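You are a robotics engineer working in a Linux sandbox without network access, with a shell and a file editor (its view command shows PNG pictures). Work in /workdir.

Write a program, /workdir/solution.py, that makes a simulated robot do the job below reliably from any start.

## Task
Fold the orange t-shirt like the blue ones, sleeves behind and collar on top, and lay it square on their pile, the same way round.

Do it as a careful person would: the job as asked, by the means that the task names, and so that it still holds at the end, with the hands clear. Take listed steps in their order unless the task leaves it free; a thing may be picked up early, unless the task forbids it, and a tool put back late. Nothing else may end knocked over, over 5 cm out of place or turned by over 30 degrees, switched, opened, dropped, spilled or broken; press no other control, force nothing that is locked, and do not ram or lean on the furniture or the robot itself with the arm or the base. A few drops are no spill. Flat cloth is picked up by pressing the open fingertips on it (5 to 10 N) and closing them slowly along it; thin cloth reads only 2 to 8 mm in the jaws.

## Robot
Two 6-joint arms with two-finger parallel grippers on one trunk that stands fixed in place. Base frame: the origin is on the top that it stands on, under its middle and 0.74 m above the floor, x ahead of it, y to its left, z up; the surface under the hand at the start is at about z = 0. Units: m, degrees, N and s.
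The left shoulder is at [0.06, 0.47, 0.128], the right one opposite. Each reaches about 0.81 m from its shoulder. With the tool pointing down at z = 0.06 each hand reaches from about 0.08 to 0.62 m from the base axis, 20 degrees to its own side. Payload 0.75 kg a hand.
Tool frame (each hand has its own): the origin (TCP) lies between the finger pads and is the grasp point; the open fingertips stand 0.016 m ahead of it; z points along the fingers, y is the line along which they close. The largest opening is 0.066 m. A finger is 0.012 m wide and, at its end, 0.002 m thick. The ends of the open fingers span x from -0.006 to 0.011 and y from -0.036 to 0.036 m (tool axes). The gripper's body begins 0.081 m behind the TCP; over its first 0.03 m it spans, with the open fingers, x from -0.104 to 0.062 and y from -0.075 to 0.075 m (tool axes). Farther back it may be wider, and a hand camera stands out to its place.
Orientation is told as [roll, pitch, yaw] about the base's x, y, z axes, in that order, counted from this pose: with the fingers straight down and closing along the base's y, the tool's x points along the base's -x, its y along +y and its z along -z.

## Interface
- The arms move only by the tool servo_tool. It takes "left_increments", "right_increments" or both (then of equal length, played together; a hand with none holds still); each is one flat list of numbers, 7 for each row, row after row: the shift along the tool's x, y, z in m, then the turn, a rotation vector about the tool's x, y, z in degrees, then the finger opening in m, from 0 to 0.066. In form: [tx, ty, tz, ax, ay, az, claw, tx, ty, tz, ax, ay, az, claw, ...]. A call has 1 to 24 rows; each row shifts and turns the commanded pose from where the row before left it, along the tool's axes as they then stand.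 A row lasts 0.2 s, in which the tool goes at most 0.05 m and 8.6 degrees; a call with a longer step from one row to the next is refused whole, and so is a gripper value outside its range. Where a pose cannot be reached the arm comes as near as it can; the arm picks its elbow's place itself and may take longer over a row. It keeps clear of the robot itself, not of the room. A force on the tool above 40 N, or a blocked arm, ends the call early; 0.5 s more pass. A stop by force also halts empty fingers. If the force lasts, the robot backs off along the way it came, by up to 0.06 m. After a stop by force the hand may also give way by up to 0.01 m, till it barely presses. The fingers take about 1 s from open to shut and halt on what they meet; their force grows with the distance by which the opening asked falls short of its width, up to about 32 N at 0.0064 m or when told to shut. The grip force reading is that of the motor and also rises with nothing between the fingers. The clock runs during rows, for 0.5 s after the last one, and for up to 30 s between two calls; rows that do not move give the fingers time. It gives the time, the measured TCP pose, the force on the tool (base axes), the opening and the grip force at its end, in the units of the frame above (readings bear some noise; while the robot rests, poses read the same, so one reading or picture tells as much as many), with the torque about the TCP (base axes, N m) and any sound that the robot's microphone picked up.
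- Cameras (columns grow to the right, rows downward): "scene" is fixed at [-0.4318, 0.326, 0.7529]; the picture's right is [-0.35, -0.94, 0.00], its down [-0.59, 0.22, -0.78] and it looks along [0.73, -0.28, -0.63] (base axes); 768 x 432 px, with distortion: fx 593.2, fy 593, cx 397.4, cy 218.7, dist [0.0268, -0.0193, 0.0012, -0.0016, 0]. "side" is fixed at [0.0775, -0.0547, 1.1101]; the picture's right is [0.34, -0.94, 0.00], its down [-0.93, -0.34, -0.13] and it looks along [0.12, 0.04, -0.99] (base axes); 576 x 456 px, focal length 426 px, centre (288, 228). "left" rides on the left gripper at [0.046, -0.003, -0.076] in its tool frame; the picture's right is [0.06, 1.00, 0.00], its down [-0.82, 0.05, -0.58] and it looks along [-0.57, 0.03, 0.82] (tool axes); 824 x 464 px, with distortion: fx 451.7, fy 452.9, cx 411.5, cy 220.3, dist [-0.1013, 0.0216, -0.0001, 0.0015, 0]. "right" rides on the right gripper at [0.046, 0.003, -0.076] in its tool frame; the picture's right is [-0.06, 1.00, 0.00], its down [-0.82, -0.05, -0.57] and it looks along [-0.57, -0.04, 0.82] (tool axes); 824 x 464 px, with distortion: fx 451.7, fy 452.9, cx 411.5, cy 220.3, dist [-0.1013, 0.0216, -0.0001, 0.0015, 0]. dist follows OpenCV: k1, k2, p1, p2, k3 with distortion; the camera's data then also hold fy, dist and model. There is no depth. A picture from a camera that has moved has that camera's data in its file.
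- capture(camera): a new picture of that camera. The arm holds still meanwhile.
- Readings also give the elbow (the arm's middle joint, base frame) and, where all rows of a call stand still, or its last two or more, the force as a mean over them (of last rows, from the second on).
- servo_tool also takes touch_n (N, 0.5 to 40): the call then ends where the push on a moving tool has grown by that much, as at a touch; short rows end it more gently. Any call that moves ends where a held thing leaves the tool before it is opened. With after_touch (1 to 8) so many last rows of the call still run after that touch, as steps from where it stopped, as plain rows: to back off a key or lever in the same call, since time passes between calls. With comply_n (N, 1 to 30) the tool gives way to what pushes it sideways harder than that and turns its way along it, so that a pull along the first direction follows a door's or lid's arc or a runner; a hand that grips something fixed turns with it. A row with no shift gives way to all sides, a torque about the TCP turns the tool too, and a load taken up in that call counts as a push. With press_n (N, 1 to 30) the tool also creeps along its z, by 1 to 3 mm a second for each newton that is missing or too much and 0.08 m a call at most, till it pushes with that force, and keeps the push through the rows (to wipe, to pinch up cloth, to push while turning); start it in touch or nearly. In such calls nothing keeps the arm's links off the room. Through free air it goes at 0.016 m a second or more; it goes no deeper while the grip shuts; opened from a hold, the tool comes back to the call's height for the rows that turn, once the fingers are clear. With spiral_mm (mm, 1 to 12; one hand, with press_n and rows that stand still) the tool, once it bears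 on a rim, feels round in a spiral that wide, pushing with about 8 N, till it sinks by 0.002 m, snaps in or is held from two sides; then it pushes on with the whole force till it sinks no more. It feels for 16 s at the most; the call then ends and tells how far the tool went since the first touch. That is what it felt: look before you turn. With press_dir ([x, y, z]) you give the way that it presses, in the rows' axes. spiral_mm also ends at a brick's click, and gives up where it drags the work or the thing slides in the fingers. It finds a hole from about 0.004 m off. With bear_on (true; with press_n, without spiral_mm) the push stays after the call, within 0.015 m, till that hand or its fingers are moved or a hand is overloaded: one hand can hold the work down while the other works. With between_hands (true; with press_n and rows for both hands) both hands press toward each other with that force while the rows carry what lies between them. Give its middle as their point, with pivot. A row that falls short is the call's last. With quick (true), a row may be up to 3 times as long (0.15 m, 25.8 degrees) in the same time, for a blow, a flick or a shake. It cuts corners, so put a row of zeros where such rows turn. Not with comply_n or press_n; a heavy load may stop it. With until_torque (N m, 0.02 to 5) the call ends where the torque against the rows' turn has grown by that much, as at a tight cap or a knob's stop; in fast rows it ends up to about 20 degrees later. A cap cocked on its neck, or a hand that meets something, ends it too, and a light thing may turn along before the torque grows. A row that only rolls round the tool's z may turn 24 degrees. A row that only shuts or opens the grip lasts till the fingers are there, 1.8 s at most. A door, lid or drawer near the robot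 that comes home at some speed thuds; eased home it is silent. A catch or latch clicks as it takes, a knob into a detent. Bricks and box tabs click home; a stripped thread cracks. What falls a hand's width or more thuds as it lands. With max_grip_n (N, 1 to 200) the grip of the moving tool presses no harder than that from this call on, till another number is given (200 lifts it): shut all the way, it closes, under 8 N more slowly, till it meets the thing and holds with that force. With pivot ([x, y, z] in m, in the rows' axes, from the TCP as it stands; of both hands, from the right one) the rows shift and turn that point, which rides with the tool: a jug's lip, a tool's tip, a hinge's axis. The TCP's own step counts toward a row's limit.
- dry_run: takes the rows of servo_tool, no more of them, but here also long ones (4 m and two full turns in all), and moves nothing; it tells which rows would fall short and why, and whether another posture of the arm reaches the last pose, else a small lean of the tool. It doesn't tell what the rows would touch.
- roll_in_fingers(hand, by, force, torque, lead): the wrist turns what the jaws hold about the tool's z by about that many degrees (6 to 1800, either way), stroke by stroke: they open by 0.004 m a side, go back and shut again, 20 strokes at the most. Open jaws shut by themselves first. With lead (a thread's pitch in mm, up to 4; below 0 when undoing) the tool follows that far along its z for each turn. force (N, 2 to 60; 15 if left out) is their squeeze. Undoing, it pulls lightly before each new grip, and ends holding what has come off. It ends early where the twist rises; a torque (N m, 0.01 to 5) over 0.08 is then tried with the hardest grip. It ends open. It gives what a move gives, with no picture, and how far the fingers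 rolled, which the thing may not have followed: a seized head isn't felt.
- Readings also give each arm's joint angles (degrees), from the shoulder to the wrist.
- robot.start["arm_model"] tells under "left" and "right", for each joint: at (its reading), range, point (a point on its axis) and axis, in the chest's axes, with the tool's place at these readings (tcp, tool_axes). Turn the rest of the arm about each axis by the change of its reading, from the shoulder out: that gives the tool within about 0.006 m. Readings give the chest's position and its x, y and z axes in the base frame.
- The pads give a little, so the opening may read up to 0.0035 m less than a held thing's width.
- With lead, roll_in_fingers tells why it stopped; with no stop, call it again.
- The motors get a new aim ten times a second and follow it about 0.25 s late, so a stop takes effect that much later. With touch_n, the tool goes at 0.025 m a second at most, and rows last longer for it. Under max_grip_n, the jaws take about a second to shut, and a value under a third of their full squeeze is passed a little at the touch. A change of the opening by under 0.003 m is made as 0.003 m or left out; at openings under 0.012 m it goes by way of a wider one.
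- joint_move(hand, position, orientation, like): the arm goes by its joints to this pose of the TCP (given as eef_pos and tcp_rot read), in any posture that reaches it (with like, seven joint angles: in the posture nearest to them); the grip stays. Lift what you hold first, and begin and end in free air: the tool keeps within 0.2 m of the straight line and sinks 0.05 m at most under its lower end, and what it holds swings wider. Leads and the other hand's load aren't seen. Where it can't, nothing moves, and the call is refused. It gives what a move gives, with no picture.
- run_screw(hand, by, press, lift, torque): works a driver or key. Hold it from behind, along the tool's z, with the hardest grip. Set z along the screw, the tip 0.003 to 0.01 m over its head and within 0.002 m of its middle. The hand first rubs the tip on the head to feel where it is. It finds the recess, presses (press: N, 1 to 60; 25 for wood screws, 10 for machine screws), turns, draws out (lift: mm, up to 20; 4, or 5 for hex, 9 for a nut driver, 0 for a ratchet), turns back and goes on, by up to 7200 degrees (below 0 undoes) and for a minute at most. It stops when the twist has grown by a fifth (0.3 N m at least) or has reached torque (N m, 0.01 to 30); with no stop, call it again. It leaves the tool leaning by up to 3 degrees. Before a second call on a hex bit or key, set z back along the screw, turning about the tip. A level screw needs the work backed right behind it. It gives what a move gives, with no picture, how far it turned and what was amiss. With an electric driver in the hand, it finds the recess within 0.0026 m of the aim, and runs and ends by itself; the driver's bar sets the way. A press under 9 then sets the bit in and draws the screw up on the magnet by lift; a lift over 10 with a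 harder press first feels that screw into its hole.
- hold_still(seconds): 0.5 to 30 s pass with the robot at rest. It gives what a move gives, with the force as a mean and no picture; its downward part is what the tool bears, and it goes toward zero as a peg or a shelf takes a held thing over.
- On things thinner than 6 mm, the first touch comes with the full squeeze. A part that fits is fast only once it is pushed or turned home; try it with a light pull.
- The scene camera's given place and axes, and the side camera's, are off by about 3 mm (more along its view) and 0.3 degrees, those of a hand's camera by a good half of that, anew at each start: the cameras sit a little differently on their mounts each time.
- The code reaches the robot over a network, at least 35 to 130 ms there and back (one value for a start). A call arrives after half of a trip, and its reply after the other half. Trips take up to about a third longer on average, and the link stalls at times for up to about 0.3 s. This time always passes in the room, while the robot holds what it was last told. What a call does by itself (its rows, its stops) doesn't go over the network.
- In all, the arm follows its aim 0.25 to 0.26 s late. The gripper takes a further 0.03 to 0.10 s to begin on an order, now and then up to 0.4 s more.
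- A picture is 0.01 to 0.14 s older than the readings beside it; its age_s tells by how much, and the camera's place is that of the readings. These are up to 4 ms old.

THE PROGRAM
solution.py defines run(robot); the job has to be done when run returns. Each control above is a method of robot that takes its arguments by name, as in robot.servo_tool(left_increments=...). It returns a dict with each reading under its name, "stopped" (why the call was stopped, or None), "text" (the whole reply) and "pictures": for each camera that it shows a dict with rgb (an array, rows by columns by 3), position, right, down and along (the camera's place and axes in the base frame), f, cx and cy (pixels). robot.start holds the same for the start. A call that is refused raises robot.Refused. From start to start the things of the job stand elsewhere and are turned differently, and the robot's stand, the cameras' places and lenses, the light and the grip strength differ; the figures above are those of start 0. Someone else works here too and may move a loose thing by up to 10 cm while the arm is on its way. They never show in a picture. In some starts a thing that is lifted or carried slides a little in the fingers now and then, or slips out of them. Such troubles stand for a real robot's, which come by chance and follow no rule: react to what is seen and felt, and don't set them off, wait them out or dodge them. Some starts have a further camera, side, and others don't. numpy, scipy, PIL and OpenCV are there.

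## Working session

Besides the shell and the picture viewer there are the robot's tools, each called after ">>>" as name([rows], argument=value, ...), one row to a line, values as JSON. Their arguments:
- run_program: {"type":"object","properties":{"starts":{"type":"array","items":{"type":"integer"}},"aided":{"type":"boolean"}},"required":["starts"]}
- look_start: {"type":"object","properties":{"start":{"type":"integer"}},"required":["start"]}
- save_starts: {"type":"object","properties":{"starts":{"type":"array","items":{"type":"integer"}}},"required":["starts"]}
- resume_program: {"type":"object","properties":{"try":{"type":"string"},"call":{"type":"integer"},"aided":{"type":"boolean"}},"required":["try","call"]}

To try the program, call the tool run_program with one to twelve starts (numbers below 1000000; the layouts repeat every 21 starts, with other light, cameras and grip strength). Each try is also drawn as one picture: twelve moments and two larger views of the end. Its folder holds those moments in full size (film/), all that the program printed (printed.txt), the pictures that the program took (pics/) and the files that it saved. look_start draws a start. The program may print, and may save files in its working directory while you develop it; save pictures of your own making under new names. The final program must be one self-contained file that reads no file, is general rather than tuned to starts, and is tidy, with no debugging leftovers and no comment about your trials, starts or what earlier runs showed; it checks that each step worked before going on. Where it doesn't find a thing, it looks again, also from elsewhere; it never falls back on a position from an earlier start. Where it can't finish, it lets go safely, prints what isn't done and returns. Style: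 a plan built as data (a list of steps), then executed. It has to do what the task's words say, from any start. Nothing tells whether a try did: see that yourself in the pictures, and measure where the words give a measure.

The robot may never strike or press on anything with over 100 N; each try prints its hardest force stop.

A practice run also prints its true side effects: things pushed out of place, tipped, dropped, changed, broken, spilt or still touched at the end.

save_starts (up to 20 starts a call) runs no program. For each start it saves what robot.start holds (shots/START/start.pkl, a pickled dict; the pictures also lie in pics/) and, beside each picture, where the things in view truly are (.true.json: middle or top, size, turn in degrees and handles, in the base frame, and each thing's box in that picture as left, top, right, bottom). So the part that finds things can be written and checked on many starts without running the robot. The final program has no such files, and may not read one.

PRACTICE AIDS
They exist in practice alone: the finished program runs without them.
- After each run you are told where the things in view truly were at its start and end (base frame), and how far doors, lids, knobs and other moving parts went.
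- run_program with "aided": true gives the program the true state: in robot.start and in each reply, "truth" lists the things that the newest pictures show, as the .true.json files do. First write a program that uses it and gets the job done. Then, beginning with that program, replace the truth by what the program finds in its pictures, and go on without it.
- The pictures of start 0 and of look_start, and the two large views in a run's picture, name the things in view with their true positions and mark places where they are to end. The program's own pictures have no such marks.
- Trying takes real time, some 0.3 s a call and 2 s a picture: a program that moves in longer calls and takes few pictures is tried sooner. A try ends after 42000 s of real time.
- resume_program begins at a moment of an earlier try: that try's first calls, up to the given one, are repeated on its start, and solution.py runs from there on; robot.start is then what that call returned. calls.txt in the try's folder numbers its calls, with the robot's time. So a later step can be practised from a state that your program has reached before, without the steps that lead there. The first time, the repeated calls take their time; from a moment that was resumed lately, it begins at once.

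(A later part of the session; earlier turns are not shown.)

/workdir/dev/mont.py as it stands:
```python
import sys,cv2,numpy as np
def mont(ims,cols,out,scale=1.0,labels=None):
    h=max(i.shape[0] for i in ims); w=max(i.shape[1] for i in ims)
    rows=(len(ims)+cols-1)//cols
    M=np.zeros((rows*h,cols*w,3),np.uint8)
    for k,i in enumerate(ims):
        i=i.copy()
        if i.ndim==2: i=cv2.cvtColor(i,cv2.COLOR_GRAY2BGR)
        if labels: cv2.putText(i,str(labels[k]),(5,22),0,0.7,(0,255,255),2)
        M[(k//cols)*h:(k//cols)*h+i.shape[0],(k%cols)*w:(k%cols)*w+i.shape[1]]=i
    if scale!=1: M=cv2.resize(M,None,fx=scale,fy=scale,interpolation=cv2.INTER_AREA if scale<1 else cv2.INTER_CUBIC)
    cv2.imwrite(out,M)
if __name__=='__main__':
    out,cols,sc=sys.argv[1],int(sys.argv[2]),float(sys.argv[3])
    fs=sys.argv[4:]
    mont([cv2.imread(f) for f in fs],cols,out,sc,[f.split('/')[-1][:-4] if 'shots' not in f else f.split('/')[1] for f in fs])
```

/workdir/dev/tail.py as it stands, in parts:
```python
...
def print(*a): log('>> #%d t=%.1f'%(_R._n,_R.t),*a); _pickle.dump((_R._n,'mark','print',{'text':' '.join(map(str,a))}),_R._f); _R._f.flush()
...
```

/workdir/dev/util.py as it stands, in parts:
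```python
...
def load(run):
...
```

```bash
cd /workdir; grep -n -A14 '#185 t' runs/072_start2107/log.txt | cut -c1-260 | head -30; echo; grep -A40 '>> #413' runs/072_start2107/log.txt | cut -c1-400 | head -34; cd dev; python3 - <<'EOF'
from util import *
for n,name,kw,d in load('/workdir/runs/072_start2107'):
    if name!='mark' and (188<=n<=198 or 235<=n<=242 or 411<=n<=436) and 'right_eef_pos' in d and name not in('capture','dry_run'): print(n,name,d['right_eef_pos'],d['right_joint angles'],d['left_eef_pos'],d['right_wrist_force'],d['left_wrist_force'])
EOF
```

```text
111:#185 t=261.7 real=4027 look top 0.025 open 0.82
112-    pile (0.238-0.145j) 26.7 True err (-5-6j) 0.7
113:>> #185 t=261.7 spread it face up
114-    shift -4j agree 0.98
115-    shift (2+14j) agree 0.93
116-  !! #192 servo_tool: stopped in row 1 (right hand): the force on the tool passed its limit at 40 N (the readings are from after the stop); the commanded pose is now the measured one
117->> #192 t=268.0   stopped in row 1 (right hand): the force on the tool passed its limit at 40 N (the readings are from after the stop); the commanded pose is now the measured one
118-#199 t=275.6 real=4076 look top 0.025 open 0.82
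119-    pile (0.237-0.145j) 27.1 True err (-6-6j) 1.1
120->> #199 t=275.6 spread it face up
121-    shift -4j agree 0.98
122-    shift (4+16j) agree 0.92
123-  !! #206 servo_tool: right hand out of reach, approached as far as the arm can: row 1 (row 1: joint 2 at its end (1 is at the shoulder); short by 0.006 m and 0.0 degrees)
124-  !! #207 servo_tool: stopped in row 1 (right hand): the force on the tool passed its limit at 40 N (the readings are from after the stop); the commanded pose is now the measured one
125->> #207 t=282.5   stopped in row 1 (right hand): the force on the tool passed its limit at 40 N (the readings are from after the stop); the commanded pose is now the measured one
126-#214 t=289.7 real=4119 look top 0.025 open 0.82
127-    pile (0.237-0.146j) 27.2 True err (-6-6j) 1.2

>> #413 t=554.9 fold the hem behind
    shift -2j agree 0.96
    shift (-2+12j) agree 0.94
#423 t=564.4 real=7791 grips top 0.031 open 0.84
    press #423 t=564.4 left [0.334 0.298 0.002] [  0.   0. -59.] err [ 3. -1.  9.] F [1.5, 0.8, 13.9] op 0.033 1.3
    press #423 t=564.4 right [0.324 0.061 0.006] [ 5.  3. 26.] err [ 1.  0. 12.] F [6.7, 11.9, 10.1] op 0.033 0.0
    hold #426 t=575.6 left [0.331 0.379 0.249] [ -1.  -0. -28.] err [-1. -2. -1.] F [-5.7, 2.1, -6.1] op 0.0031 32.9
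    hold #426 t=575.6 right [0.511 0.198 0.243] [98. -0. 93.] err [-7.  9. -7.] F [-19.2, -18.2, -1.1] op 0.0031 33.0
#427 t=575.6 real=8017 hang top 0.262 open 0.15
  !! #428 servo_tool: right hand out of reach, approached as far as the arm can: row 4 (row 4: the arm is stretched; short by 0.009 m and 7.0 degrees)
>> #428 t=577.2   a place was out of reach
  !! #431 servo_tool: right hand out of reach, approached as far as the arm can: row 2 (row 2: joint 6 at its end (1 is at the shoulder); short by 0.034 m and 6.0 degrees)
>> #431 t=582.3   while letting go: a place was out of reach
  !! #434 servo_tool: right hand out of reach, approached as far as the arm can: row 1 (row 1: joint 6 at its end (1 is at the shoulder); short by 0.03 m and 5.0 degrees)
>> #434 t=586.0   while letting go: a place was out of reach
  !! #435 servo_tool: right hand out of reach, approached as far as the arm can: row 1 (row 1: joint 6 at its end (1 is at the shoulder); short by 0.03 m and 5.0 degrees)
>> #435 t=586.9   while letting go: a place was out of reach
  !! #436 servo_tool: right hand out of reach, approached as far as the arm can: row 1 (row 1: joint 6 at its end (1 is at the shoulder); short by 0.031 m and 6.0 degrees)
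>> #436 t=587.6   a place was out of reach
  !! #438 servo_tool: right hand out of reach, approached as far as the arm can: row 2 (row 2: joint 6 at its end (1 is at the shoulder); short by 0.029 m and 1.0 degrees)
>> #438 t=589.8   while letting go: a place was out of reach
  !! #439 servo_tool: right hand out of reach, approached as far as the arm can: row 1 (row 1: joint 6 at its end (1 is at the shoulder); short by 0.03 m and 6.0 degrees)
>> #439 t=591.1   while letting go: a place was out of reach
  !! #440 servo_tool: right hand out of reach, approached as far as the arm can: row 1 (row 1: joint 6 at its end (1 is at the shoulder); short by 0.031 m and 6.0 degrees)
>> #440 t=592.5   while letting go: a place was out of reach
  !! #441 servo_tool: right hand out of reach, approached as far as the arm can: row 1 (row 1: joint 6 at its end (1 is at the shoulder); short by 0.031 m and 5.0 degrees)
>> #441 t=593.3   a place was out of reach
  !! #443 servo_tool: right hand out of reach, approached as far as the arm can: row 2 (row 2: joint 6 at its end (1 is at the shoulder); short by 0.027 m and 1.0 degrees) | stopped in row 3 (right hand): the arm was blocked; the commanded pose is now the measured one
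>> #443 t=595.6   while letting go: stopped in row 3 (right hand): the arm was blocked; the commanded pose is now the measured one
  !! #444 servo_tool: right hand out of reach, approached as far as the arm can: row 1 (row 1: joint 6 at its end (1 is at the shoulder); short by 0.029 m and 5.0 degrees)
>> #444 t=596.6   while letting go: a place was out of reach
  !! #445 servo_tool: right hand out of reach, approached as far as the arm can: row 1 (row 1: joint 6 at its end (1 is at the shoulder); short by 0.03 m and 5.0 degrees)
>> #445 t=597.8   while letting go: a place was out of reach
  !! #446 servo_tool: right hand out of reach, approached as far as the arm can: row 1 (row 1: joint 6 at its end (1 is at the shoulder); short by 0.03 m and 5.0 degrees)
188 servo_tool [0.4901, 0.09, 0.1379] [49.1, 49.6, 0.0, 40.6, 16.8, 46.2, -25.2] [0.4683, 0.3019, 0.1456] [-10.8, -12.2, -0.8] [-11.1, 4.9, -3.6]
189 servo_tool [0.4909, 0.0915, 0.041] [49.1, 58.5, 0.0, 39.4, 17.2, 44.7, -26.4] [0.4711, 0.3007, 0.0495] [-16.0, -18.0, 0.5] [1.9, -0.3, 3.7]
192 servo_tool [0.5014, 0.1097, 0.0735] [49.5, 65.7, 0.0, 20.1, 14.8, 53.4, -22.6] [0.4712, 0.2967, 0.0418] [-1.7, -0.7, -2.0] [4.7, -2.3, 0.9]
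193 servo_tool [0.5028, 0.1105, 0.0854] [49.5, 65.3, 0.0, 19.0, 14.6, 53.7, -22.6] [0.4718, 0.2964, 0.0415] [-9.8, -12.0, 0.3] [5.2, -1.5, 1.6]
194 servo_tool [0.489, 0.0878, 0.1618] [49.0, 49.1, 0.0, 36.9, 15.7, 50.5, -24.2] [0.4696, 0.2975, 0.131] [16.9, 19.5, 1.5] [0.1, 0.7, -5.8]
195 servo_tool [0.2658, -0.5547, 0.294] [-26.5, -37.2, 0.0, 112.0, 4.6, 85.7, -5.4] [0.2489, 0.6234, 0.3013] [-3.2, 2.4, -6.2] [2.5, 1.6, -2.6]
196 joint_move [0.2657, -0.5547, 0.2943] [-26.6, -37.2, 0.0, 111.9, 4.6, 85.8, -5.4] [0.2494, 0.6221, 0.3014] [-3.8, 2.0, -6.8] [-1.0, 1.5, 0.6]
197 joint_move [0.2676, -0.5508, 0.2981] [-21.7, -36.4, 0.0, 110.5, 0.5, 87.2, -0.8] [0.2494, 0.6221, 0.3014] [-5.2, -0.1, -6.2] [-1.0, 2.3, 0.2]
235 servo_tool [0.4999, 0.1106, 0.0745] [49.5, 66.9, 0.0, 17.5, 15.0, 55.0, -23.0] [0.4705, 0.2951, 0.0456] [-23.4, -27.2, 11.1] [-3.4, 2.7, 1.8]
236 servo_tool [0.4995, 0.1103, 0.0964] [49.5, 65.0, 0.0, 17.4, 14.8, 55.8, -22.9] [0.4717, 0.2941, 0.0457] [-9.3, -9.2, 1.7] [4.7, -2.0, 0.7]
237 servo_tool [0.4998, 0.1106, 0.0953] [49.5, 65.1, 0.0, 17.6, 14.9, 55.4, -22.9] [0.2465, 0.6212, 0.2991] [-4.0, -3.5, 1.5] [1.1, 0.7, -5.2]
238 joint_move [0.4998, 0.1106, 0.0954] [49.5, 65.1, 0.0, 17.6, 14.9, 55.5, -22.9] [0.248, 0.6203, 0.2997] [-2.8, -3.0, 1.5] [-3.6, -0.4, -3.4]
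239 servo_tool [0.2651, -0.5492, 0.2941] [-23.3, -37.6, 0.0, 112.1, 2.4, 86.2, -2.3] [0.2484, 0.6204, 0.3001] [-2.6, 3.1, -7.5] [-3.5, 0.4, -3.0]
240 joint_move [0.268, -0.5511, 0.2986] [-21.6, -36.4, 0.0, 110.4, 0.3, 87.1, -0.7] [0.2484, 0.6204, 0.3001] [-5.3, -0.4, -7.5] [-3.1, -0.5, -1.9]
411 servo_tool [0.2675, -0.5489, 0.2966] [-20.6, -36.3, 0.0, 110.6, -0.2, 87.4, -0.2] [0.2519, 0.6197, 0.2991] [0.2, 0.2, -5.9] [4.4, 1.7, -0.3]
416 servo_tool [0.3282, 0.0393, 0.1459] [61.3, 45.3, 0.0, 35.6, 2.7, 92.1, -26.7] [0.3266, 0.3036, 0.1465] [-10.6, -19.7, -5.9] [-6.5, 3.5, -1.7]
417 servo_tool [0.3281, 0.0401, 0.0517] [61.3, 48.2, 0.0, 48.2, 2.8, 79.5, -27.0] [0.3306, 0.301, 0.052] [-0.8, -2.0, 3.7] [0.3, -1.4, 4.3]
420 servo_tool [0.3197, 0.0539, 0.0412] [62.7, 51.8, 0.0, 43.2, 2.8, 81.2, -27.0] [0.3297, 0.3005, 0.047] [-10.4, -20.2, -1.0] [-1.1, 2.0, 2.9]
421 servo_tool [0.3215, 0.0574, 0.0375] [62.7, 53.3, 0.0, 41.1, 2.8, 81.8, -27.0] [0.3305, 0.2989, 0.0431] [-10.0, -18.9, -1.0] [0.2, 1.7, 3.6]
422 servo_tool [0.3233, 0.0609, 0.0219] [62.7, 53.9, 0.0, 43.0, 2.8, 78.3, -27.2] [0.334, 0.2952, 0.0183] [2.5, 5.7, 7.2] [1.5, 0.0, 13.0]
423 servo_tool [0.3239, 0.0619, 0.0219] [62.7, 53.9, 0.0, 43.0, 2.8, 77.8, -27.2] [0.334, 0.2952, 0.0183] [6.7, 11.9, 10.1] [1.5, 0.8, 13.9]
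424 servo_tool [0.3252, 0.0613, 0.022] [62.6, 53.9, 0.0, 42.9, 2.7, 78.0, -27.2] [0.3339, 0.2949, 0.0183] [-5.8, -11.8, 6.8] [0.5, 0.2, 13.9]
425 servo_tool [0.3231, 0.0574, 0.0328] [62.6, 54.1, 0.0, 40.3, 2.7, 82.1, -27.2] [0.3269, 0.2992, 0.0279] [1.3, 1.8, 0.6] [1.0, 1.4, -5.7]
426 servo_tool [0.5, 0.1862, 0.2406] [56.3, 61.5, 0.0, 29.5, 3.9, -8.7, -96.5] [0.3333, 0.3771, 0.2654] [-19.2, -18.2, -1.1] [-5.7, 2.1, -6.1]
428 servo_tool [0.4932, 0.1717, 0.174] [56.1, 55.2, 0.0, 44.2, 14.7, -1.5, -104.2] [0.3166, 0.3576, 0.2037] [18.9, 12.6, -5.4] [9.6, -3.1, 2.6]
429 servo_tool [0.4937, 0.1703, 0.1717] [55.9, 55.1, 0.0, 44.4, 15.9, -0.8, -105.2] [0.3164, 0.3579, 0.2032] [2.8, 3.2, -4.7] [8.2, -2.5, 3.0]
430 servo_tool [0.4728, 0.1369, 0.2409] [55.9, 40.5, 0.0, 59.1, 16.6, -1.9, -106.2] [0.3164, 0.358, 0.2031] [15.8, 12.7, -3.0] [6.9, -2.4, 1.4]
431 servo_tool [0.4457, 0.0395, 0.2608] [53.0, 19.6, 0.0, 85.8, 38.2, -0.8, -115.1] [0.3161, 0.3581, 0.2029] [9.6, 8.6, -4.0] [6.6, -2.4, 2.4]
432 servo_tool [0.4457, 0.0393, 0.2609] [53.0, 19.5, 0.0, 85.8, 38.2, -0.8, -115.1] [0.2466, 0.6215, 0.3035] [9.4, 7.4, -5.0] [2.7, 1.4, 0.4]
433 joint_move [0.4458, 0.0391, 0.2609] [53.0, 19.5, 0.0, 85.8, 38.2, -0.8, -115.1] [0.2487, 0.6206, 0.3026] [8.4, 7.7, -2.8] [-2.0, 0.2, 1.2]
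434 servo_tool [0.4434, 0.0271, 0.2627] [52.5, 17.4, 0.0, 88.4, 44.5, -0.7, -119.8] [0.2488, 0.6208, 0.3024] [8.3, 8.2, -4.6] [-2.1, -0.2, 0.6]
435 servo_tool [0.4396, 0.0158, 0.2635] [52.2, 15.2, 0.0, 91.1, 50.4, -0.9, -124.7] [0.2488, 0.6208, 0.3023] [8.4, 8.8, -3.2] [-2.1, 0.7, 0.2]
436 servo_tool [0.4357, 0.0058, 0.265] [52.1, 13.3, 0.0, 93.4, 59.4, -1.3, -132.2] [0.2488, 0.6208, 0.3023] [7.7, 9.4, -3.3] [-1.2, -0.4, 0.3]
```

```bash
cd /workdir; python3 - <<'EOF'
import pickle
m=pickle.load(open('shots/7/start.pkl','rb'))['arm_model']['right']
print(m if not isinstance(m,dict) else {k:v for k,v in m.items()})
EOF
for s in 2105 2118 2119 2120 2111 2100 2108; do echo == $s; grep -A22 'lay it on the pile' runs/072_start$s/log.txt | grep -E 'hold #|surv|pile \(' | head -9 | tail -5| cut -c1-140; done
```

```text
{'at': [0.25, -3.66, 0.0, 99.3, -0.1, 85.57, 0.29], 'range': [[-175.0, 175.0], [-104.0, 70.0], [0.0, 0.0], [2.0, 178.0], [-175.0, 175.0], [-105.0, 126.0], [-175.0, 175.0]], 'point': [[0.06, -0.47, -0.048], [0.06, -0.47, 0.0], [0.06, -0.47, 0.0], [0.1003, -0.4698, 0.3032], [0.2993, -0.4689, 0.2836], [0.3988, -0.4685, 0.2737], [0.3966, -0.4687, 0.169]], 'axis': [[0.0, 0.0, 1.0], [-0.0044, 1.0, 0.0], [0.0, 0.0, 0.0], [-0.0044, 1.0, 0.0], [0.9951, 0.0044, -0.0983], [-0.0046, 1.0, -0.0017], [-0.0211, -0.0018, -0.9998]], 'slides': [False, False, False, False, False, False, False], 'tcp': [0.3947, -0.4689, 0.074], 'tool_axes': [[-0.9998, 0.0014, 0.0203], [0.0014, 1.0, -0.0018], [-0.0203, -0.0018, -0.9998]]}
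== 2105
    pile (0.238-0.269j) 0.7 True err (-2-4j) 0.7
    hold #157 t=226.2 left [0.315 0.064 0.348] [ 23. -15. -27.] err [  5.  -5. -12.] F [-1.1, 0.2, -6.9] op 0.0043 2.3
    hold #157 t=226.2 right [ 0.311 -0.072  0.358] [24. 16. 29.] err [ 1. -3. -2.] F [-8.7, -10.2, -11.7] op 0.003 19.9
    hold #489 t=717.6 left [ 0.299 -0.181  0.354] [ 69. -18.  83.] err [-7. -7. -3.] F [-1.1, 0.5, 2.6] op 0.0046 19.6
    hold #489 t=717.6 right [ 0.143 -0.177  0.353] [  7. -26. -71.] err [ 4.  5. -4.] F [2.7, 9.3, 6.3] op 0.0037 5.1
== 2118
    hold #227 t=320.2 left [ 0.292 -0.186  0.357] [ 70. -15.  75.] err [-12.  -2.   0.] F [-7.3, 9.5, -1.8] op 0.0046 21.4
    hold #227 t=320.2 right [ 0.155 -0.144  0.355] [ -3. -27. -92.] err [ 3.  5. -2.] F [1.8, 1.9, -1.9] op 0.0042 21.0
    hold #229 t=324.9 left [ 0.288 -0.199  0.058] [ 40. -19.  58.] err [-19.   0.  -6.] F [-2.4, -2.4, -0.4] op 0.0043 20.8
    hold #229 t=324.9 right [ 0.143 -0.164  0.067] [-15. -27. -99.] err [ 1. -4.  1.] F [1.4, -9.4, -0.4] op 0.0041 20.6
    pile (0.216-0.259j) -14.6 True err (-2-5j) 0.4
== 2119
    hold #170 t=248.0 left [ 0.28  -0.169  0.352] [ 64. -19.  89.] err [-7. -4. -5.] F [-9.2, 13.9, -6.1] op 0.0053 23.9
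    hold #170 t=248.0 right [ 0.147 -0.205  0.356] [ 16. -22. -50.] err [ 2.  2. -1.] F [3.3, 8.8, 5.9] op 0.0063 8.3
    hold #172 t=253.0 left [ 0.277 -0.186  0.058] [ 35. -21.  84.] err [-17.  -4. -11.] F [5.4, -17.9, 0.3] op 0.005 24.3
    hold #172 t=253.0 right [ 0.143 -0.225  0.064] [  6. -28. -54.] err [ 2. -7. -0.] F [2.7, -6.9, 0.3] op 0.0062 7.0
    pile (0.259-0.271j) 14.7 False err (-6+2j) -2.3
== 2120
    hold #237 t=325.1 left [ 0.277 -0.15   0.354] [ 60. -19.  80.] err [-9. -3. -3.] F [-7.7, 10.0, -4.7] op 0.0055 21.3
    hold #237 t=325.1 right [ 0.138 -0.175  0.355] [  9. -26. -68.] err [ 3.  4. -2.] F [3.5, 9.9, 6.8] op 0.0061 14.3
    hold #239 t=330.0 left [ 0.251 -0.171  0.069] [ 30. -23.  73.] err [-24.  -5.   2.] F [-4.3, 0.4, 1.7] op 0.005 19.9
    hold #239 t=330.0 right [ 0.112 -0.194  0.067] [ -5. -30. -78.] err [ 4. -7.  1.] F [4.2, -7.3, 0.8] op 0.0053 32.8
    pile (0.219-0.251j) 8.6 False err (-3-5j) -0.4
== 2111
    hold #356 t=501.6 right [ 0.203 -0.112  0.354] [ -1. -27. -95.] err [ 4.  2. -3.] F [1.1, -7.2, -7.2] op 0.0041 25.3
    hold #358 t=506.4 left [ 0.329 -0.189  0.066] [ 41. -17.  49.] err [-13.  -3.  -1.] F [1.7, -7.1, 2.0] op 0.0051 24.9
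    hold #358 t=506.4 right [ 0.19  -0.126  0.068] [ -16.  -26. -102.] err [ 2. -6.  1.] F [-0.8, -12.2, -0.1] op 0.0038 25.2
    pile (0.247-0.233j) -24.6 True err (-3-10j) 0.4
    pile (0.248-0.234j) -25.4 True err (-2-10j) -0.4
== 2100
    hold #581 t=783.9 left [ 0.324 -0.145  0.353] [ 62. -15.  72.] err [-12.  -5.  -4.] F [-7.4, 9.9, -2.7] op 0.005 32.5
    hold #581 t=783.9 right [ 0.201 -0.104  0.353] [  1. -27. -82.] err [ 4.  6. -4.] F [2.6, -0.7, -3.3] op 0.0056 20.5
    hold #583 t=788.5 left [ 0.322 -0.159  0.067] [ 35. -25.  54.] err [-17.  -2.  -1.] F [-5.5, 4.5, 1.9] op 0.0047 33.3
    hold #583 t=788.5 right [ 0.19  -0.124  0.072] [-11. -28. -91.] err [ 2. -5.  4.] F [1.0, -9.9, -0.9] op 0.0056 19.8
    pile (0.258-0.219j) -16.4 True err (-0-1j) 0.6
== 2108
    hold #165 t=230.0 left [ 0.268 -0.11   0.354] [ 50. -19.  88.] err [-10.  -4.  -3.] F [-11.6, 13.5, -10.1] op 0.0066 7.6
    hold #165 t=230.0 right [ 0.147 -0.191  0.358] [ 16. -22. -50.] err [5. 4. 1.] F [4.7, 7.5, 4.1] op 0.0037 33.1
    hold #168 t=236.5 left [ 0.191 -0.132  0.058] [ 35. -13.  88.] err [-31.  -5.  -8.] F [-1.2, -16.8, -1.6] op 0.0066 7.8
    hold #168 t=236.5 right [ 0.068 -0.207  0.067] [ -3. -32. -76.] err [ 7. -3.  4.] F [7.0, -4.0, 0.5] op 0.0037 32.8
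    pile (0.197-0.222j) 28.2 True err (-5-4j) 0.2
```

```bash
cd /workdir; ls; wc -l src/*.py; cat src/a_head.py
```

```text
__pycache__
dev
log.txt
pics
runs
shots
solution.py
src
src_036
src_037
src_038
src_051
src_059
src_061
src_069
src_070
start0
view
  148 src/a_head.py
  251 src/b_see.py
  387 src/c_arms.py
  485 src/d_job.py
 1271 total
"""Fold the orange t-shirt and lay it on the pile of blue ones.

The heap is drawn out long and opened by its ends until the neck shows.  The
shirt is then spread face up by its shoulders, hung over its middle line and laid
down with the hem behind, and at last laid on the pile in a sideways zigzag that
turns both sleeves under.  A look from above comes before every step, and the
step is chosen by what it shows.

Units are metres and degrees; places on the table are complex numbers x + iy.
"""
from collections import namedtuple

import cv2
import numpy as np
from scipy import ndimage
from scipy.optimize import minimize
from scipy.spatial.distance import cdist
from scipy.spatial.transform import Rotation

HANDS = ("left", "right")
TRUNK = 0j
SHOULDER = {"left": 0.06 + 0.47j, "right": 0.06 - 0.47j}
SHOULDER_Z, UPPER_ARM, FOREARM, WRIST_TO_TIP = 0.128, 0.306, 0.3, 0.216
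TCP_TO_TIP = np.array([0.0025, 0.0, 0.016])
CAMERA_TO_TIP = np.array([-0.0435, 0.0, 0.092])
CAMERA_DOWN = np.array([36, -11, 160])    # the tilt, lean and spin at which a hand's camera looks down
TOOL_DOWN = Rotation.from_euler("y", 180, degrees=True)
WIDE_OPEN, FOUR_LAYERS, EMPTY = 0.066, 0.0037, 0.0009    # finger openings
SAG = 0.02          # how far a hand sinks for each metre that it reaches out
SPIN_LIMIT = 160
FAR_LIMIT = 0.57    # the hands' bodies stay short of this x
CLEAR_OF_TRUNK = 0.21    # the x at which both hands pass the trunk
WORK_MIDDLE = 0.31 + 0.15j

# The shirt, as lengths towards the collar + i * lengths to the left of the neck's middle.
HALF_WIDTH = 0.147
PRINT = -0.145 + 0.005j
NECK = np.array([-0.032 - 0.098j, -0.052j, -0.010 - 0.028j, -0.013, -0.010 + 0.028j,
                 0.052j, -0.032 + 0.098j])
SLEEVE = np.array([-0.010 + 0.028j, 0.052j, -0.05 + 0.135j, -0.125 + 0.228j, -0.2 + 0.165j])
HEM = np.array([0.1 + 0.149j, 0.149j, -0.149j, 0.1 - 0.149j])    # from the hem's middle
SHOULDER_PINCH = -0.081 + 0.143j
COLLAR_RUN, SHOULDER_RUN, SLEEVE_RUN = 0.088, 0.15, 0.175    # along the outline from the neck's middle

# A folded shirt, from its middle.
PILE_LENGTH, PILE_WIDTH, PILE_TOP = 0.229, 0.189, 0.042
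PILE_SIDE = np.array([0.102, 0.105 + 0.028j, 0.1145 + 0.052j, 0.092 + 0.0945j,
                      -0.108 + 0.0945j, -0.1145 + 0.088j])
PILE_OUTLINE = np.r_[PILE_SIDE, PILE_SIDE[::-1].conj(), PILE_SIDE[0]]
FAR_CORNERS = np.array([PILE_SIDE[3].conj(), PILE_SIDE[3]])
PACKAGE_TOP = PILE_TOP + 0.012    # where the outline of the orange shirt lies when it is on the pile
PRINT_AREA = 0.0041


class Trouble(Exception):
    """A step did not go as it should."""


class OutOfReach(Trouble):
    """A step cannot be begun as the shirt lies; nothing has moved."""


# ---------------------------------------------------------------- plane geometry

def heading(degrees):
    return np.exp(1j * np.radians(degrees))


def angle(direction):
    return np.angle(direction, deg=True)


def unit(direction):
    return direction / (abs(direction) + 1e-12)


def wrap(degrees):
    return (degrees + 180) % 360 - 180


def raised(places, z):
    """Places on the table as points at the height z."""
    places = np.asarray(places)
    return np.stack([places.real, places.imag, np.broadcast_to(z, places.shape)], -1)


def below(points):
    points = np.asarray(points)
    return points[..., 0] + 1j * points[..., 1]


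def spaced(line, step):
    """Points at even steps along a polyline."""
    run = np.r_[0, np.cumsum(abs(np.diff(line)))]
    return np.interp(np.arange(0, run[-1], step), run, line)


class Frame(namedtuple("Frame", "origin axis")):
    """A shirt's own coordinates: towards the collar + i * to the left."""

    def __call__(self, own):
        return self.origin + self.axis * own

    def own(self, places):
        return (places - self.origin) / self.axis


def span(own, along=None, across=None):
    """Least and greatest coordinate of the points on a line across or along the shirt."""
    if across is None:
        line = own.imag[abs(own.real - along) < 0.003]
    else:
        line = own.real[abs(own.imag - across) < 0.003]
    return np.array([line.min(), line.max()]) if len(line) else np.zeros(2)


# ---------------------------------------------------------------- places and ways of the fold

HANG_PLACE = {"left": 0.16 + 0.31j, "right": 0.2 + 0.14j}
TRAIL_END = 0.5 - 0.06j
PILE_SEARCH = (0.2 - 0.2j, 0.35 - 0.3j, 0.35 - 0.05j)
CLOSE_UP = PILE_TOP + 0.14    # a hand camera's height for a close look at the pile
FOLD_PLACE = Frame(0.228 + 0.088j, heading(45))    # the crease of the halved shirt
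HALF_LINE = 0.072    # from the print's middle down to the crease
FOLD_LINE = 0.105    # from the shirt's middle line out to where it is hung for the side folds

# The hands' way over the pile: towards the collar, the left and the right hand to the left of the
# pile's middle, height over the pile, the left and the right hand's roll, and the right hand's rise.
SHORT_DRAG = np.array([[0.009, 0.095, 0.09, 0.315, 0, 0, 0],
                       [0.002, 0.035, 0.035, 0.277, 0, 0, 0],
                       [-0.006, -0.03, -0.03, 0.256, 0, 0, 0],
                       [-0.009, -0.03, -0.085, 0.212, 0, 0, 0],
                       [-0.007, -0.03, -0.108, 0.138, 0, 0, 0.013],
                       [-0.005, -0.03, -0.083, 0.113, 0, 0, 0.017],
                       [-0.003, 0, -0.02, 0.09, -15, 0, 0.017],
                       [0, 0.045, 0.042, 0.05, -35, -5, 0.008],
                       [0.005, 0.075, 0.083, 0.022, -45, -10, 0]])
LONG_DRAG = np.array([[0.009, 0.1, 0.085, 0.315, 0, 0, 0],
                      [0.004, 0.04, 0.04, 0.277, 0, 0, 0],
                      [-0.001, -0.035, -0.035, 0.255, 0, 0, 0],
                      [0.001, -0.097, -0.11, 0.2, 0, 0, 0],
                      [0.003, -0.1, -0.145, 0.15, 0, 0, 0],
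                      [0.005, -0.082, -0.105, 0.15, 0, 0, 0],
                      [0.005, -0.026, -0.035, 0.13, 0, 0, 0],
                      [0.006, 0.045, 0.047, 0.07, -35, -5, 0],
                      [0.007, 0.073, 0.082, 0.022, -45, -10, 0]])
```

```bash
cd /workdir; cat src/c_arms.py
```

```text
# ---------------------------------------------------------------- arm geometry
# A pose is the fingertips' x, y and z; the hand's outward tilt, lean and spin, counted
# from straight down in the plane of its arm; and the opening.

def pose_at(place, z, tilt=0, spin=0, opening=0):
    return np.array([place.real, place.imag, z, tilt, 0, spin, opening], float)


def shifted(pose, by):
    return pose + np.r_[by, 0, 0, 0, 0]


def opened(pose, opening):
    return np.r_[pose[:6], opening]


def turning(axis, degrees):
    return Rotation.from_rotvec(np.asarray(degrees)[..., None] * axis, degrees=True)


def upright(yaw, pitch=0):
    """Tool axes with level fingertips, pitched so that the fingers point towards the yaw."""
    return turning([0, 0, 1], yaw) * turning([0, -1, 0], pitch) * TOOL_DOWN


def bearing(hand, points):
    return angle(below(points) - SHOULDER[hand])


def tool_axes(hand, poses):
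    own = Rotation.from_euler("YXZ", poses[..., 3:6] * [-1, 1, 1], degrees=True)
    return turning([0, 0, 1], bearing(hand, poses)) * own * TOOL_DOWN


def posed(hand, tips, axes, opening=0):
    own = turning([0, 0, 1], -bearing(hand, tips)) * axes * TOOL_DOWN
    angles = own.as_euler("YXZ", degrees=True) * [-1, 1, 1]
    return np.concatenate([tips, angles, np.full_like(tips[..., :1], opening)], -1)


def sag(hand, points):
    return SAG * abs(below(points) - SHOULDER[hand])[..., None] * [0, 0, 1]


def motor_aim(hand, poses):
    """The TCP's place and axes that bring the fingertips to these poses."""
    axes = tool_axes(hand, poses)
    return poses[..., :3] - axes.apply(TCP_TO_TIP) + sag(hand, poses), axes


def strain(hand, poses):
    """How far the wrist is from the shoulder, and how far it is bent."""
    tilt, lean = np.radians(poses[..., 3]), np.radians(poses[..., 4])
    out = abs(below(poses) - SHOULDER[hand]) - WRIST_TO_TIP * np.sin(tilt) * np.cos(lean)
    out = np.hypot(out, WRIST_TO_TIP * np.sin(lean))
    up = (poses[..., :3] + sag(hand, poses))[..., 2] - SHOULDER_Z + WRIST_TO_TIP * np.cos(tilt) * np.cos(lean)
    distance = np.hypot(out, up)
    cosine = (FOREARM ** 2 + distance ** 2 - UPPER_ARM ** 2) / (2 * FOREARM * distance)
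    return distance, 90 + np.degrees(np.arctan2(up, out) - np.arccos(cosine.clip(-1, 1)) - tilt)


def in_reach(hand, poses):
    """The poses, tilted outward as far as the arm needs and drawn in where it is too short."""
    more = np.arange(0, 125, 0.5)
    options = poses[:, None] + more[:, None] * [0, 0, 0, 1, 0, 0, 0]
    distance, bend = strain(hand, options)
    excess = np.maximum(500 * (distance - 0.59), bend - 120).clip(0)
    best = np.arange(len(poses)), np.argmin(excess + 1e-5 * more, 1)
    poses = options[best]
    poses[:, :3] -= raised(heading(bearing(hand, poses)) * (distance[best] - 0.598).clip(0), 0)
    return poses


def hull(hand, pose, fingers=True):
    """Points on the outside of a gripper."""
    slices = [(-0.097, -0.106, 0.06, 0.06), (-0.13, -0.106, 0.07, 0.06), (-0.21, -0.045, 0.045, 0.045)]
    if fingers:
        half = pose[6] / 2 + 0.004
        slices += [(0, -0.009, 0.009, half), (-0.025, -0.01, 0.01, half + 0.008), (-0.05, -0.015, 0.015, half + 0.018)]
    points = [(x, y, z) for z, back, front, side in slices
              for x in np.linspace(back, front, 5) for y in (-side, 0, side)]
    return pose[:3] + tool_axes(hand, pose).apply(points)


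# A pinch: the ridge is the way that the pinched fold runs; with a pitch, the fingers lean towards it.
# The fold should be `thickness` thick, and the hand must be able to spin on by `spin` afterwards.
Grip = namedtuple("Grip", "place ridge opening pitch thickness spin z", defaults=(0.036, None, EMPTY, 0, 0))


def grip_poses(hand, grip, pile):
    """The poses in which a hand can make a pinch, best first."""
    turn, pitch = (a.ravel() for a in np.meshgrid(np.arange(-180, 180, 15), np.arange(-30, 51, 6)))
    if grip.pitch is None:
        cost = (wrap(2 * turn) / 60) ** 2 + (pitch / 20) ** 2
    else:
        cost = (turn / 10) ** 2 + (pitch / 10) ** 2
        pitch = pitch + grip.pitch
    tips = np.tile(raised(grip.place, grip.z), (len(turn), 1))
    poses = posed(hand, tips, upright(angle(grip.ridge) + turn, pitch), grip.opening)
    distance, bend = strain(hand, poses + [0, 0, 0.025, 0, 0, 0, 0])
    cost += (np.maximum(abs(poses[:, 5]), abs(poses[:, 5] + grip.spin)) / 135) ** 6 + (poses[:, 5] / 200) ** 2
    fit = (distance < 0.589) & (bend < 118) & (abs(poses[:, 5]) < SPIN_LIMIT) & (pitch > -36) & (pitch < 52)
    for pose in poses[fit][np.argsort(cost[fit])]:
        points = hull(hand, pose)
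        own = pile.own(below(points[points[:, 2] < PILE_TOP + 0.005]))
        on_pile = (abs(own.real) < PILE_LENGTH / 2 + 0.004) & (abs(own.imag) < PILE_WIDTH / 2 + 0.004)
        if points[:, 0].max() < FAR_LIMIT and not on_pile.any():
            yield pose


PARK = {"left": pose_at(0.253 + 0.623j, 0.285, 20, 0, WIDE_OPEN),
        "right": pose_at(0.273 - 0.552j, 0.285, 20, 0, WIDE_OPEN)}


# ---------------------------------------------------------------- moving

class Arms:
    """The two arms: where they were sent, and what they last reported."""

    def __init__(self, robot):
        self.robot, self.reading = robot, robot.start
        self.sent, self.astray = {}, set()
        self.take_stock(HANDS)

    def measured(self, hand):
        axes = Rotation.from_euler("xyz", self.reading[f"{hand}_tcp_rot"], degrees=True) * TOOL_DOWN
        tip = self.reading[f"{hand}_eef_pos"] + axes.apply(TCP_TO_TIP)
        return posed(hand, tip, axes, min(self.reading[f"{hand}_opening"], WIDE_OPEN))

    def take_stock(self, hands):
        """After a stop the arms go on from where they are."""
        for hand in hands:
            pose = self.measured(hand)
            self.sent[hand] = opened(shifted(pose, -sag(hand, pose)), self.sent.get(hand, pose)[6])
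            self.astray.add(hand)

    def holds(self, hand):
        return self.sent[hand][6] == 0 and self.reading[f"{hand}_opening"] > EMPTY

    def is_parked(self, hand):
        return np.allclose(self.sent[hand], PARK[hand], atol=1e-3)

    def picture(self, camera):
        return Picture(self.robot.capture(camera=camera)["pictures"][camera])

    def track(self, ways, step, turn):
        """Poses for the hands together through their waypoints, at most a step and a turn apart."""
        count = max(len(way) for way in ways.values())
        at = np.linspace(0, count, max(120, 12 * count) + 1)
        dense, effort = {}, np.full(len(at) - 1, 1e-6)
        for hand, way in ways.items():
            corners = np.array([self.sent[hand], *way])
            poses = np.stack([np.interp(at, range(len(corners)), part) for part in corners.T], 1)
            poses[1:] = in_reach(hand, poses[1:])
            axes = tool_axes(hand, poses)
            effort = np.max([effort, np.linalg.norm(np.diff(poses[:, :3], axis=0), axis=1) / step,
                             np.degrees((axes[:-1].inv() * axes[1:]).magnitude()) / turn], 0)
            dense[hand] = poses
        effort = np.r_[0, np.cumsum(effort)]
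        shares = np.ones(int(np.ceil(effort[-1])))
        if len(shares) > 2:
            shares = np.r_[0.5, shares[1:], 0.5]
        at = effort[-1] * np.cumsum(shares) / shares.sum()
        return {hand: np.stack([np.interp(at, effort, part) for part in poses.T], 1)
                for hand, poses in dense.items()}

    def rows(self, tracks, longest):
        """The tracks as servo rows, split where a row would be too long."""
        steps = {}
        for hand, poses in tracks.items():
            places, axes = motor_aim(hand, np.array([self.sent[hand], *poses]))
            back = axes[:-1].inv()
            steps[hand] = np.c_[back.apply(np.diff(places, axis=0)), (back * axes[1:]).as_rotvec(degrees=True),
                                np.array(poses)[:, 6].clip(0, WIDE_OPEN)]
        sizes = [np.linalg.norm(step[:, i:i + 3], axis=1) / limit
                 for step in steps.values() for i, limit in ((0, 0.0499), (3, 8.59))]
        parts = np.ceil(np.max(sizes, 0) / longest).clip(1).astype(int)
        return {f"{hand}_increments": np.array([
            np.r_[turning(row[3:6], -k / n).apply(row[:3] / n), row[3:6] / n, row[6]]
            for row, n in zip(step, parts) for k in range(n)]) for hand, step in steps.items()}

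    def play(self, tracks, quick=False):
        rows = self.rows(tracks, 3 if quick else 1)
        self.sent.update({hand: poses[-1] for hand, poses in tracks.items()})
        fell_short = False
        for first in range(0, len(next(iter(rows.values()))), 24):
            call = {name: part[first:first + 24].ravel().tolist() for name, part in rows.items()}
            self.reading = self.robot.servo_tool(**call, quick=quick)
            if self.reading["stopped"]:
                self.take_stock(tracks)
                raise Trouble(self.reading["stopped"])
            fell_short |= "out of reach" in self.reading["text"]
        if fell_short:
            self.astray.update(tracks)
            if any(np.linalg.norm((self.measured(hand) - self.sent[hand])[:3]) > 0.03 for hand in tracks):
                self.take_stock(tracks)
                raise Trouble("a place was out of reach")

    def move(self, ways, step=0.046, rest=0, quick=False):
        tracks = self.track(ways, 0.09, 18) if quick else self.track(ways, step, 8.2)
        self.play({hand: [*poses] + [poses[-1]] * rest for hand, poses in tracks.items()}, quick)

    def nudge(self, shifts):
        self.play({hand: [shifted(self.sent[hand], by)] for hand, by in shifts.items()})

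    def set_fingers(self, hands, opening):
        self.play({hand: [opened(self.sent[hand], opening)] for hand in hands})

    def can_move(self, ways):
        rows = self.rows(self.track(ways, 0.08, 20), 10)
        call = {name: part[:24].ravel().tolist() for name, part in rows.items()}
        return "every row is in reach" in self.robot.dry_run(**call)["text"]

    def park(self, hands=HANDS):
        """Take empty hands out of the way and out of the cameras' view."""
        ways = {}
        for hand in hands:
            if not self.is_parked(hand):
                ways[hand] = [shifted((self.sent[hand] + PARK[hand]) / 2, [0.02, 0, 0.03]), PARK[hand]]
        if ways:
            self.move(ways, quick=True)
        for hand in sorted(self.astray & set(hands)):
            place, axes = motor_aim(hand, PARK[hand])
            self.reading = self.robot.joint_move(
                hand=hand, position=place.tolist(), like=[0, 0, 0, 90, 0, 90, 0],
                orientation=(axes * TOOL_DOWN).as_euler("xyz", degrees=True).tolist())
            if self.reading["stopped"]:
                self.take_stock([hand])
                raise Trouble(self.reading["stopped"])
            self.astray.remove(hand)

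    def view(self, place, height=0.52):
        """A picture from above a place, by the camera of the nearer hand."""
        hand, other = sorted(HANDS, key=lambda hand: abs(place - SHOULDER[hand]))
        out = place - SHOULDER[hand]
        reach = np.clip(abs(out), 0.3, 0.45) if height > CLOSE_UP else abs(out)
        tilt = np.degrees(np.arctan2(abs(out) - reach, height))
        pose = np.r_[raised(SHOULDER[hand] + reach * unit(out), height), CAMERA_DOWN + [tilt, 0, 0], WIDE_OPEN]
        self.park([other])
        self.move({hand: [shifted(pose, tool_axes(hand, pose).apply(CAMERA_TO_TIP))]}, rest=2, quick=True)
        return self.picture(hand)

    def approach(self, grips, pile):
        """Ways to just above the pinches that keep clear of the robot and of each other, or None."""
        ways, taken = {}, np.array([[9.0, 9, 9]])
        for hand, grip in grips.items():
            refused = []
            for pose in grip_poses(hand, grip, pile):
                points = hull(hand, pose)
                crowded = grip.pitch is None and cdist(points, taken).min() < 0.03
                if crowded or any(abs(pose - other).max() < 20 for other in refused):
                    continue
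                ways[hand] = [shifted(pose, [0, 0, z]) for z in (0.13, 0.03, 0)]
                if self.can_move(ways):
                    taken = points
                    break
                refused.append(ways.pop(hand)[-1])
                if len(refused) > 7:
                    break
            if hand not in ways:
                return None
        return ways

    def pinch(self, shirt, choices, pile):
        """Pinch the cloth in the first of the chosen ways that the arms can take, and lift it a little."""
        for grips in choices:
            ways = self.approach(grips, pile)
            if ways:
                break
        else:
            raise OutOfReach("the place to pinch is out of reach")
        self.move({hand: way[:1] for hand, way in ways.items()}, quick=True)
        self.move({hand: way[1:2] for hand, way in ways.items()}, step=0.04, rest=1)
        self.aim(shirt, grips)
        self.gather(grips)
        self.check_hold(grips)
        return grips

    def gather(self, grips):
        """Close the fingers along the cloth and lift it; where too little comes up, once more and wider."""
        for wider in (0, 0.008):
            self.press(grips)
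            if wider:
                self.play({hand: [opened(self.sent[hand], grip.opening + wider)] for hand, grip in grips.items()})
            self.set_fingers(grips, 0)
            self.nudge({hand: [0, 0, self.measured(hand)[2] + 0.015 - self.sent[hand][2]] for hand in grips})
            grips = {hand: grip for hand, grip in grips.items() if self.reading[f"{hand}_opening"] < grip.thickness}
            if not grips:
                return

    def aim(self, shirt, grips):
        """Bring the fingertips over their places; on the table, as the hands' own cameras see the cloth."""
        aims = {hand: grip.place for hand, grip in grips.items()}
        for hand in [hand for hand, grip in grips.items() if grip.z == 0]:
            picture = self.picture(hand)
            shift, agreement = picture.shift_of(picture.orange, shirt.seen, aims[hand], 0.005)
            if agreement < 0.55:
                raise Trouble("the shirt no longer lies as it was seen")
            aims[hand] += shift
        for _ in range(3):
            errors = {hand: aim - below(self.measured(hand)) for hand, aim in aims.items()}
            if max(map(abs, errors.values())) < 0.003:
                break
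            self.nudge({hand: raised(error, -0.004) for hand, error in errors.items()})

    def press(self, grips, force=10):
        """Lower the open fingertips until they press on the cloth."""
        self.move({hand: [shifted(self.sent[hand], [0, 0, grip.z - 0.002 - self.measured(hand)[2]])]
                   for hand, grip in grips.items()}, step=0.015)
        for _ in range(6):
            shifts = {}
            for hand in grips:
                missing = force - self.reading[f"{hand}_wrist_force"][2]
                give = abs(below(self.sent[hand]) - SHOULDER[hand]) ** 2 / 280
                if missing > 2.5:
                    shifts[hand] = [0, 0, -np.clip(missing * give + 0.001, 0.003, 0.012)]
            if not shifts:
                break
            self.nudge(shifts)

    def check_hold(self, hands):
        for hand in hands:
            if not self.holds(hand):
                raise Trouble(f"the {hand} hand holds no cloth")

    def release(self, hands, opening=0.025):
        """Open the fingers a little and draw them out of the cloth."""
        self.set_fingers(hands, opening)
        ways = {}
        for hand in hands:
            back = tool_axes(hand, self.sent[hand]).apply([0, 0, -0.04])
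            ways[hand] = [shifted(self.sent[hand], back + [0, 0, 0.06])]
        self.move(ways, step=0.035)


def line_direction(line):
    """The direction of a line from the right hand to the left one; 90 when they are side by side."""
    return wrap(angle(line) - 90) + 90


class Hold:
    """Both hands on one line of the cloth, which runs from the right hand to the left one.

    A waypoint is the line's middle, its direction and its height, and may end with how far
    the left and the right hand roll about the line and how much higher the right hand is.
    A new length is reached at the next waypoint.  The hands' bodies stay above the floor and off the wall.
    """

    def __init__(self, arms, grips, floor=0.015):
        self.arms, self.floor = arms, floor
        left, right = (arms.measured(hand) for hand in HANDS)
        self.middle, self.height, line = below(left + right) / 2, (left[2] + right[2]) / 2, below(left - right)
        self.direction, self.length = line_direction(line), abs(line)
        self.state = np.array([self.length, self.middle, self.direction, self.height, 0, 0, 0])
        self.axes, self.trims = {}, {hand: np.zeros(3) for hand in HANDS}
        for hand, grip in grips.items():
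            closing = below(tool_axes(hand, arms.sent[hand]).apply([0, 1, 0]))
            self.axes[hand] = upright(angle(closing) - 90 - self.direction, grip.pitch or 0)

    def go(self, *waypoints, step=0.046, rest=0):
        corners = np.array([self.state] + [(self.length, *waypoint, 0, 0, 0)[:7] for waypoint in waypoints])
        at = np.arange(1, 4 * len(waypoints) + 1) / 4
        parts = np.array([np.interp(at, range(len(corners)), part) for part in corners.T])
        middle, (length, _, direction, z, *rolls, rise) = parts[1], parts.real
        ways = {}
        for hand, side, roll in zip(HANDS, (0.5, -0.5), rolls):
            tips = raised(middle + side * length * heading(direction), z + (0.5 - side) * rise) + self.trims[hand]
            axes = turning([0, 0, 1], direction) * turning([1, 0, 0], roll) * self.axes[hand]
            poses = in_reach(hand, posed(hand, tips, axes))
            wanted, tilted = (below(tool.inv().apply(raised(heading(direction), 0)))
                              for tool in (axes, tool_axes(hand, poses)))
            spins = np.r_[self.arms.sent[hand][5], poses[:, 5] + angle(wanted / tilted)]
            poses[:, 5] = np.unwrap(spins, period=360)[1:].clip(-SPIN_LIMIT, SPIN_LIMIT)
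            for pose in poses:
                body = hull(hand, pose, fingers=False)
                pose[:3] += [min(0, FAR_LIMIT - body[:, 0].max()), 0, max(0, self.floor - body[:, 2].min())]
            ways[hand] = poses
        self.state = corners[-1]
        self.middle, self.direction, self.height = waypoints[-1][:3]
        self.arms.move(ways, step, rest)
        self.arms.check_hold(HANDS)

    def trim(self):
        """From here on, make up for how far the hands have come to rest off their places."""
        self.trims = {hand: (self.arms.sent[hand] - self.arms.measured(hand))[:3] for hand in HANDS}
```

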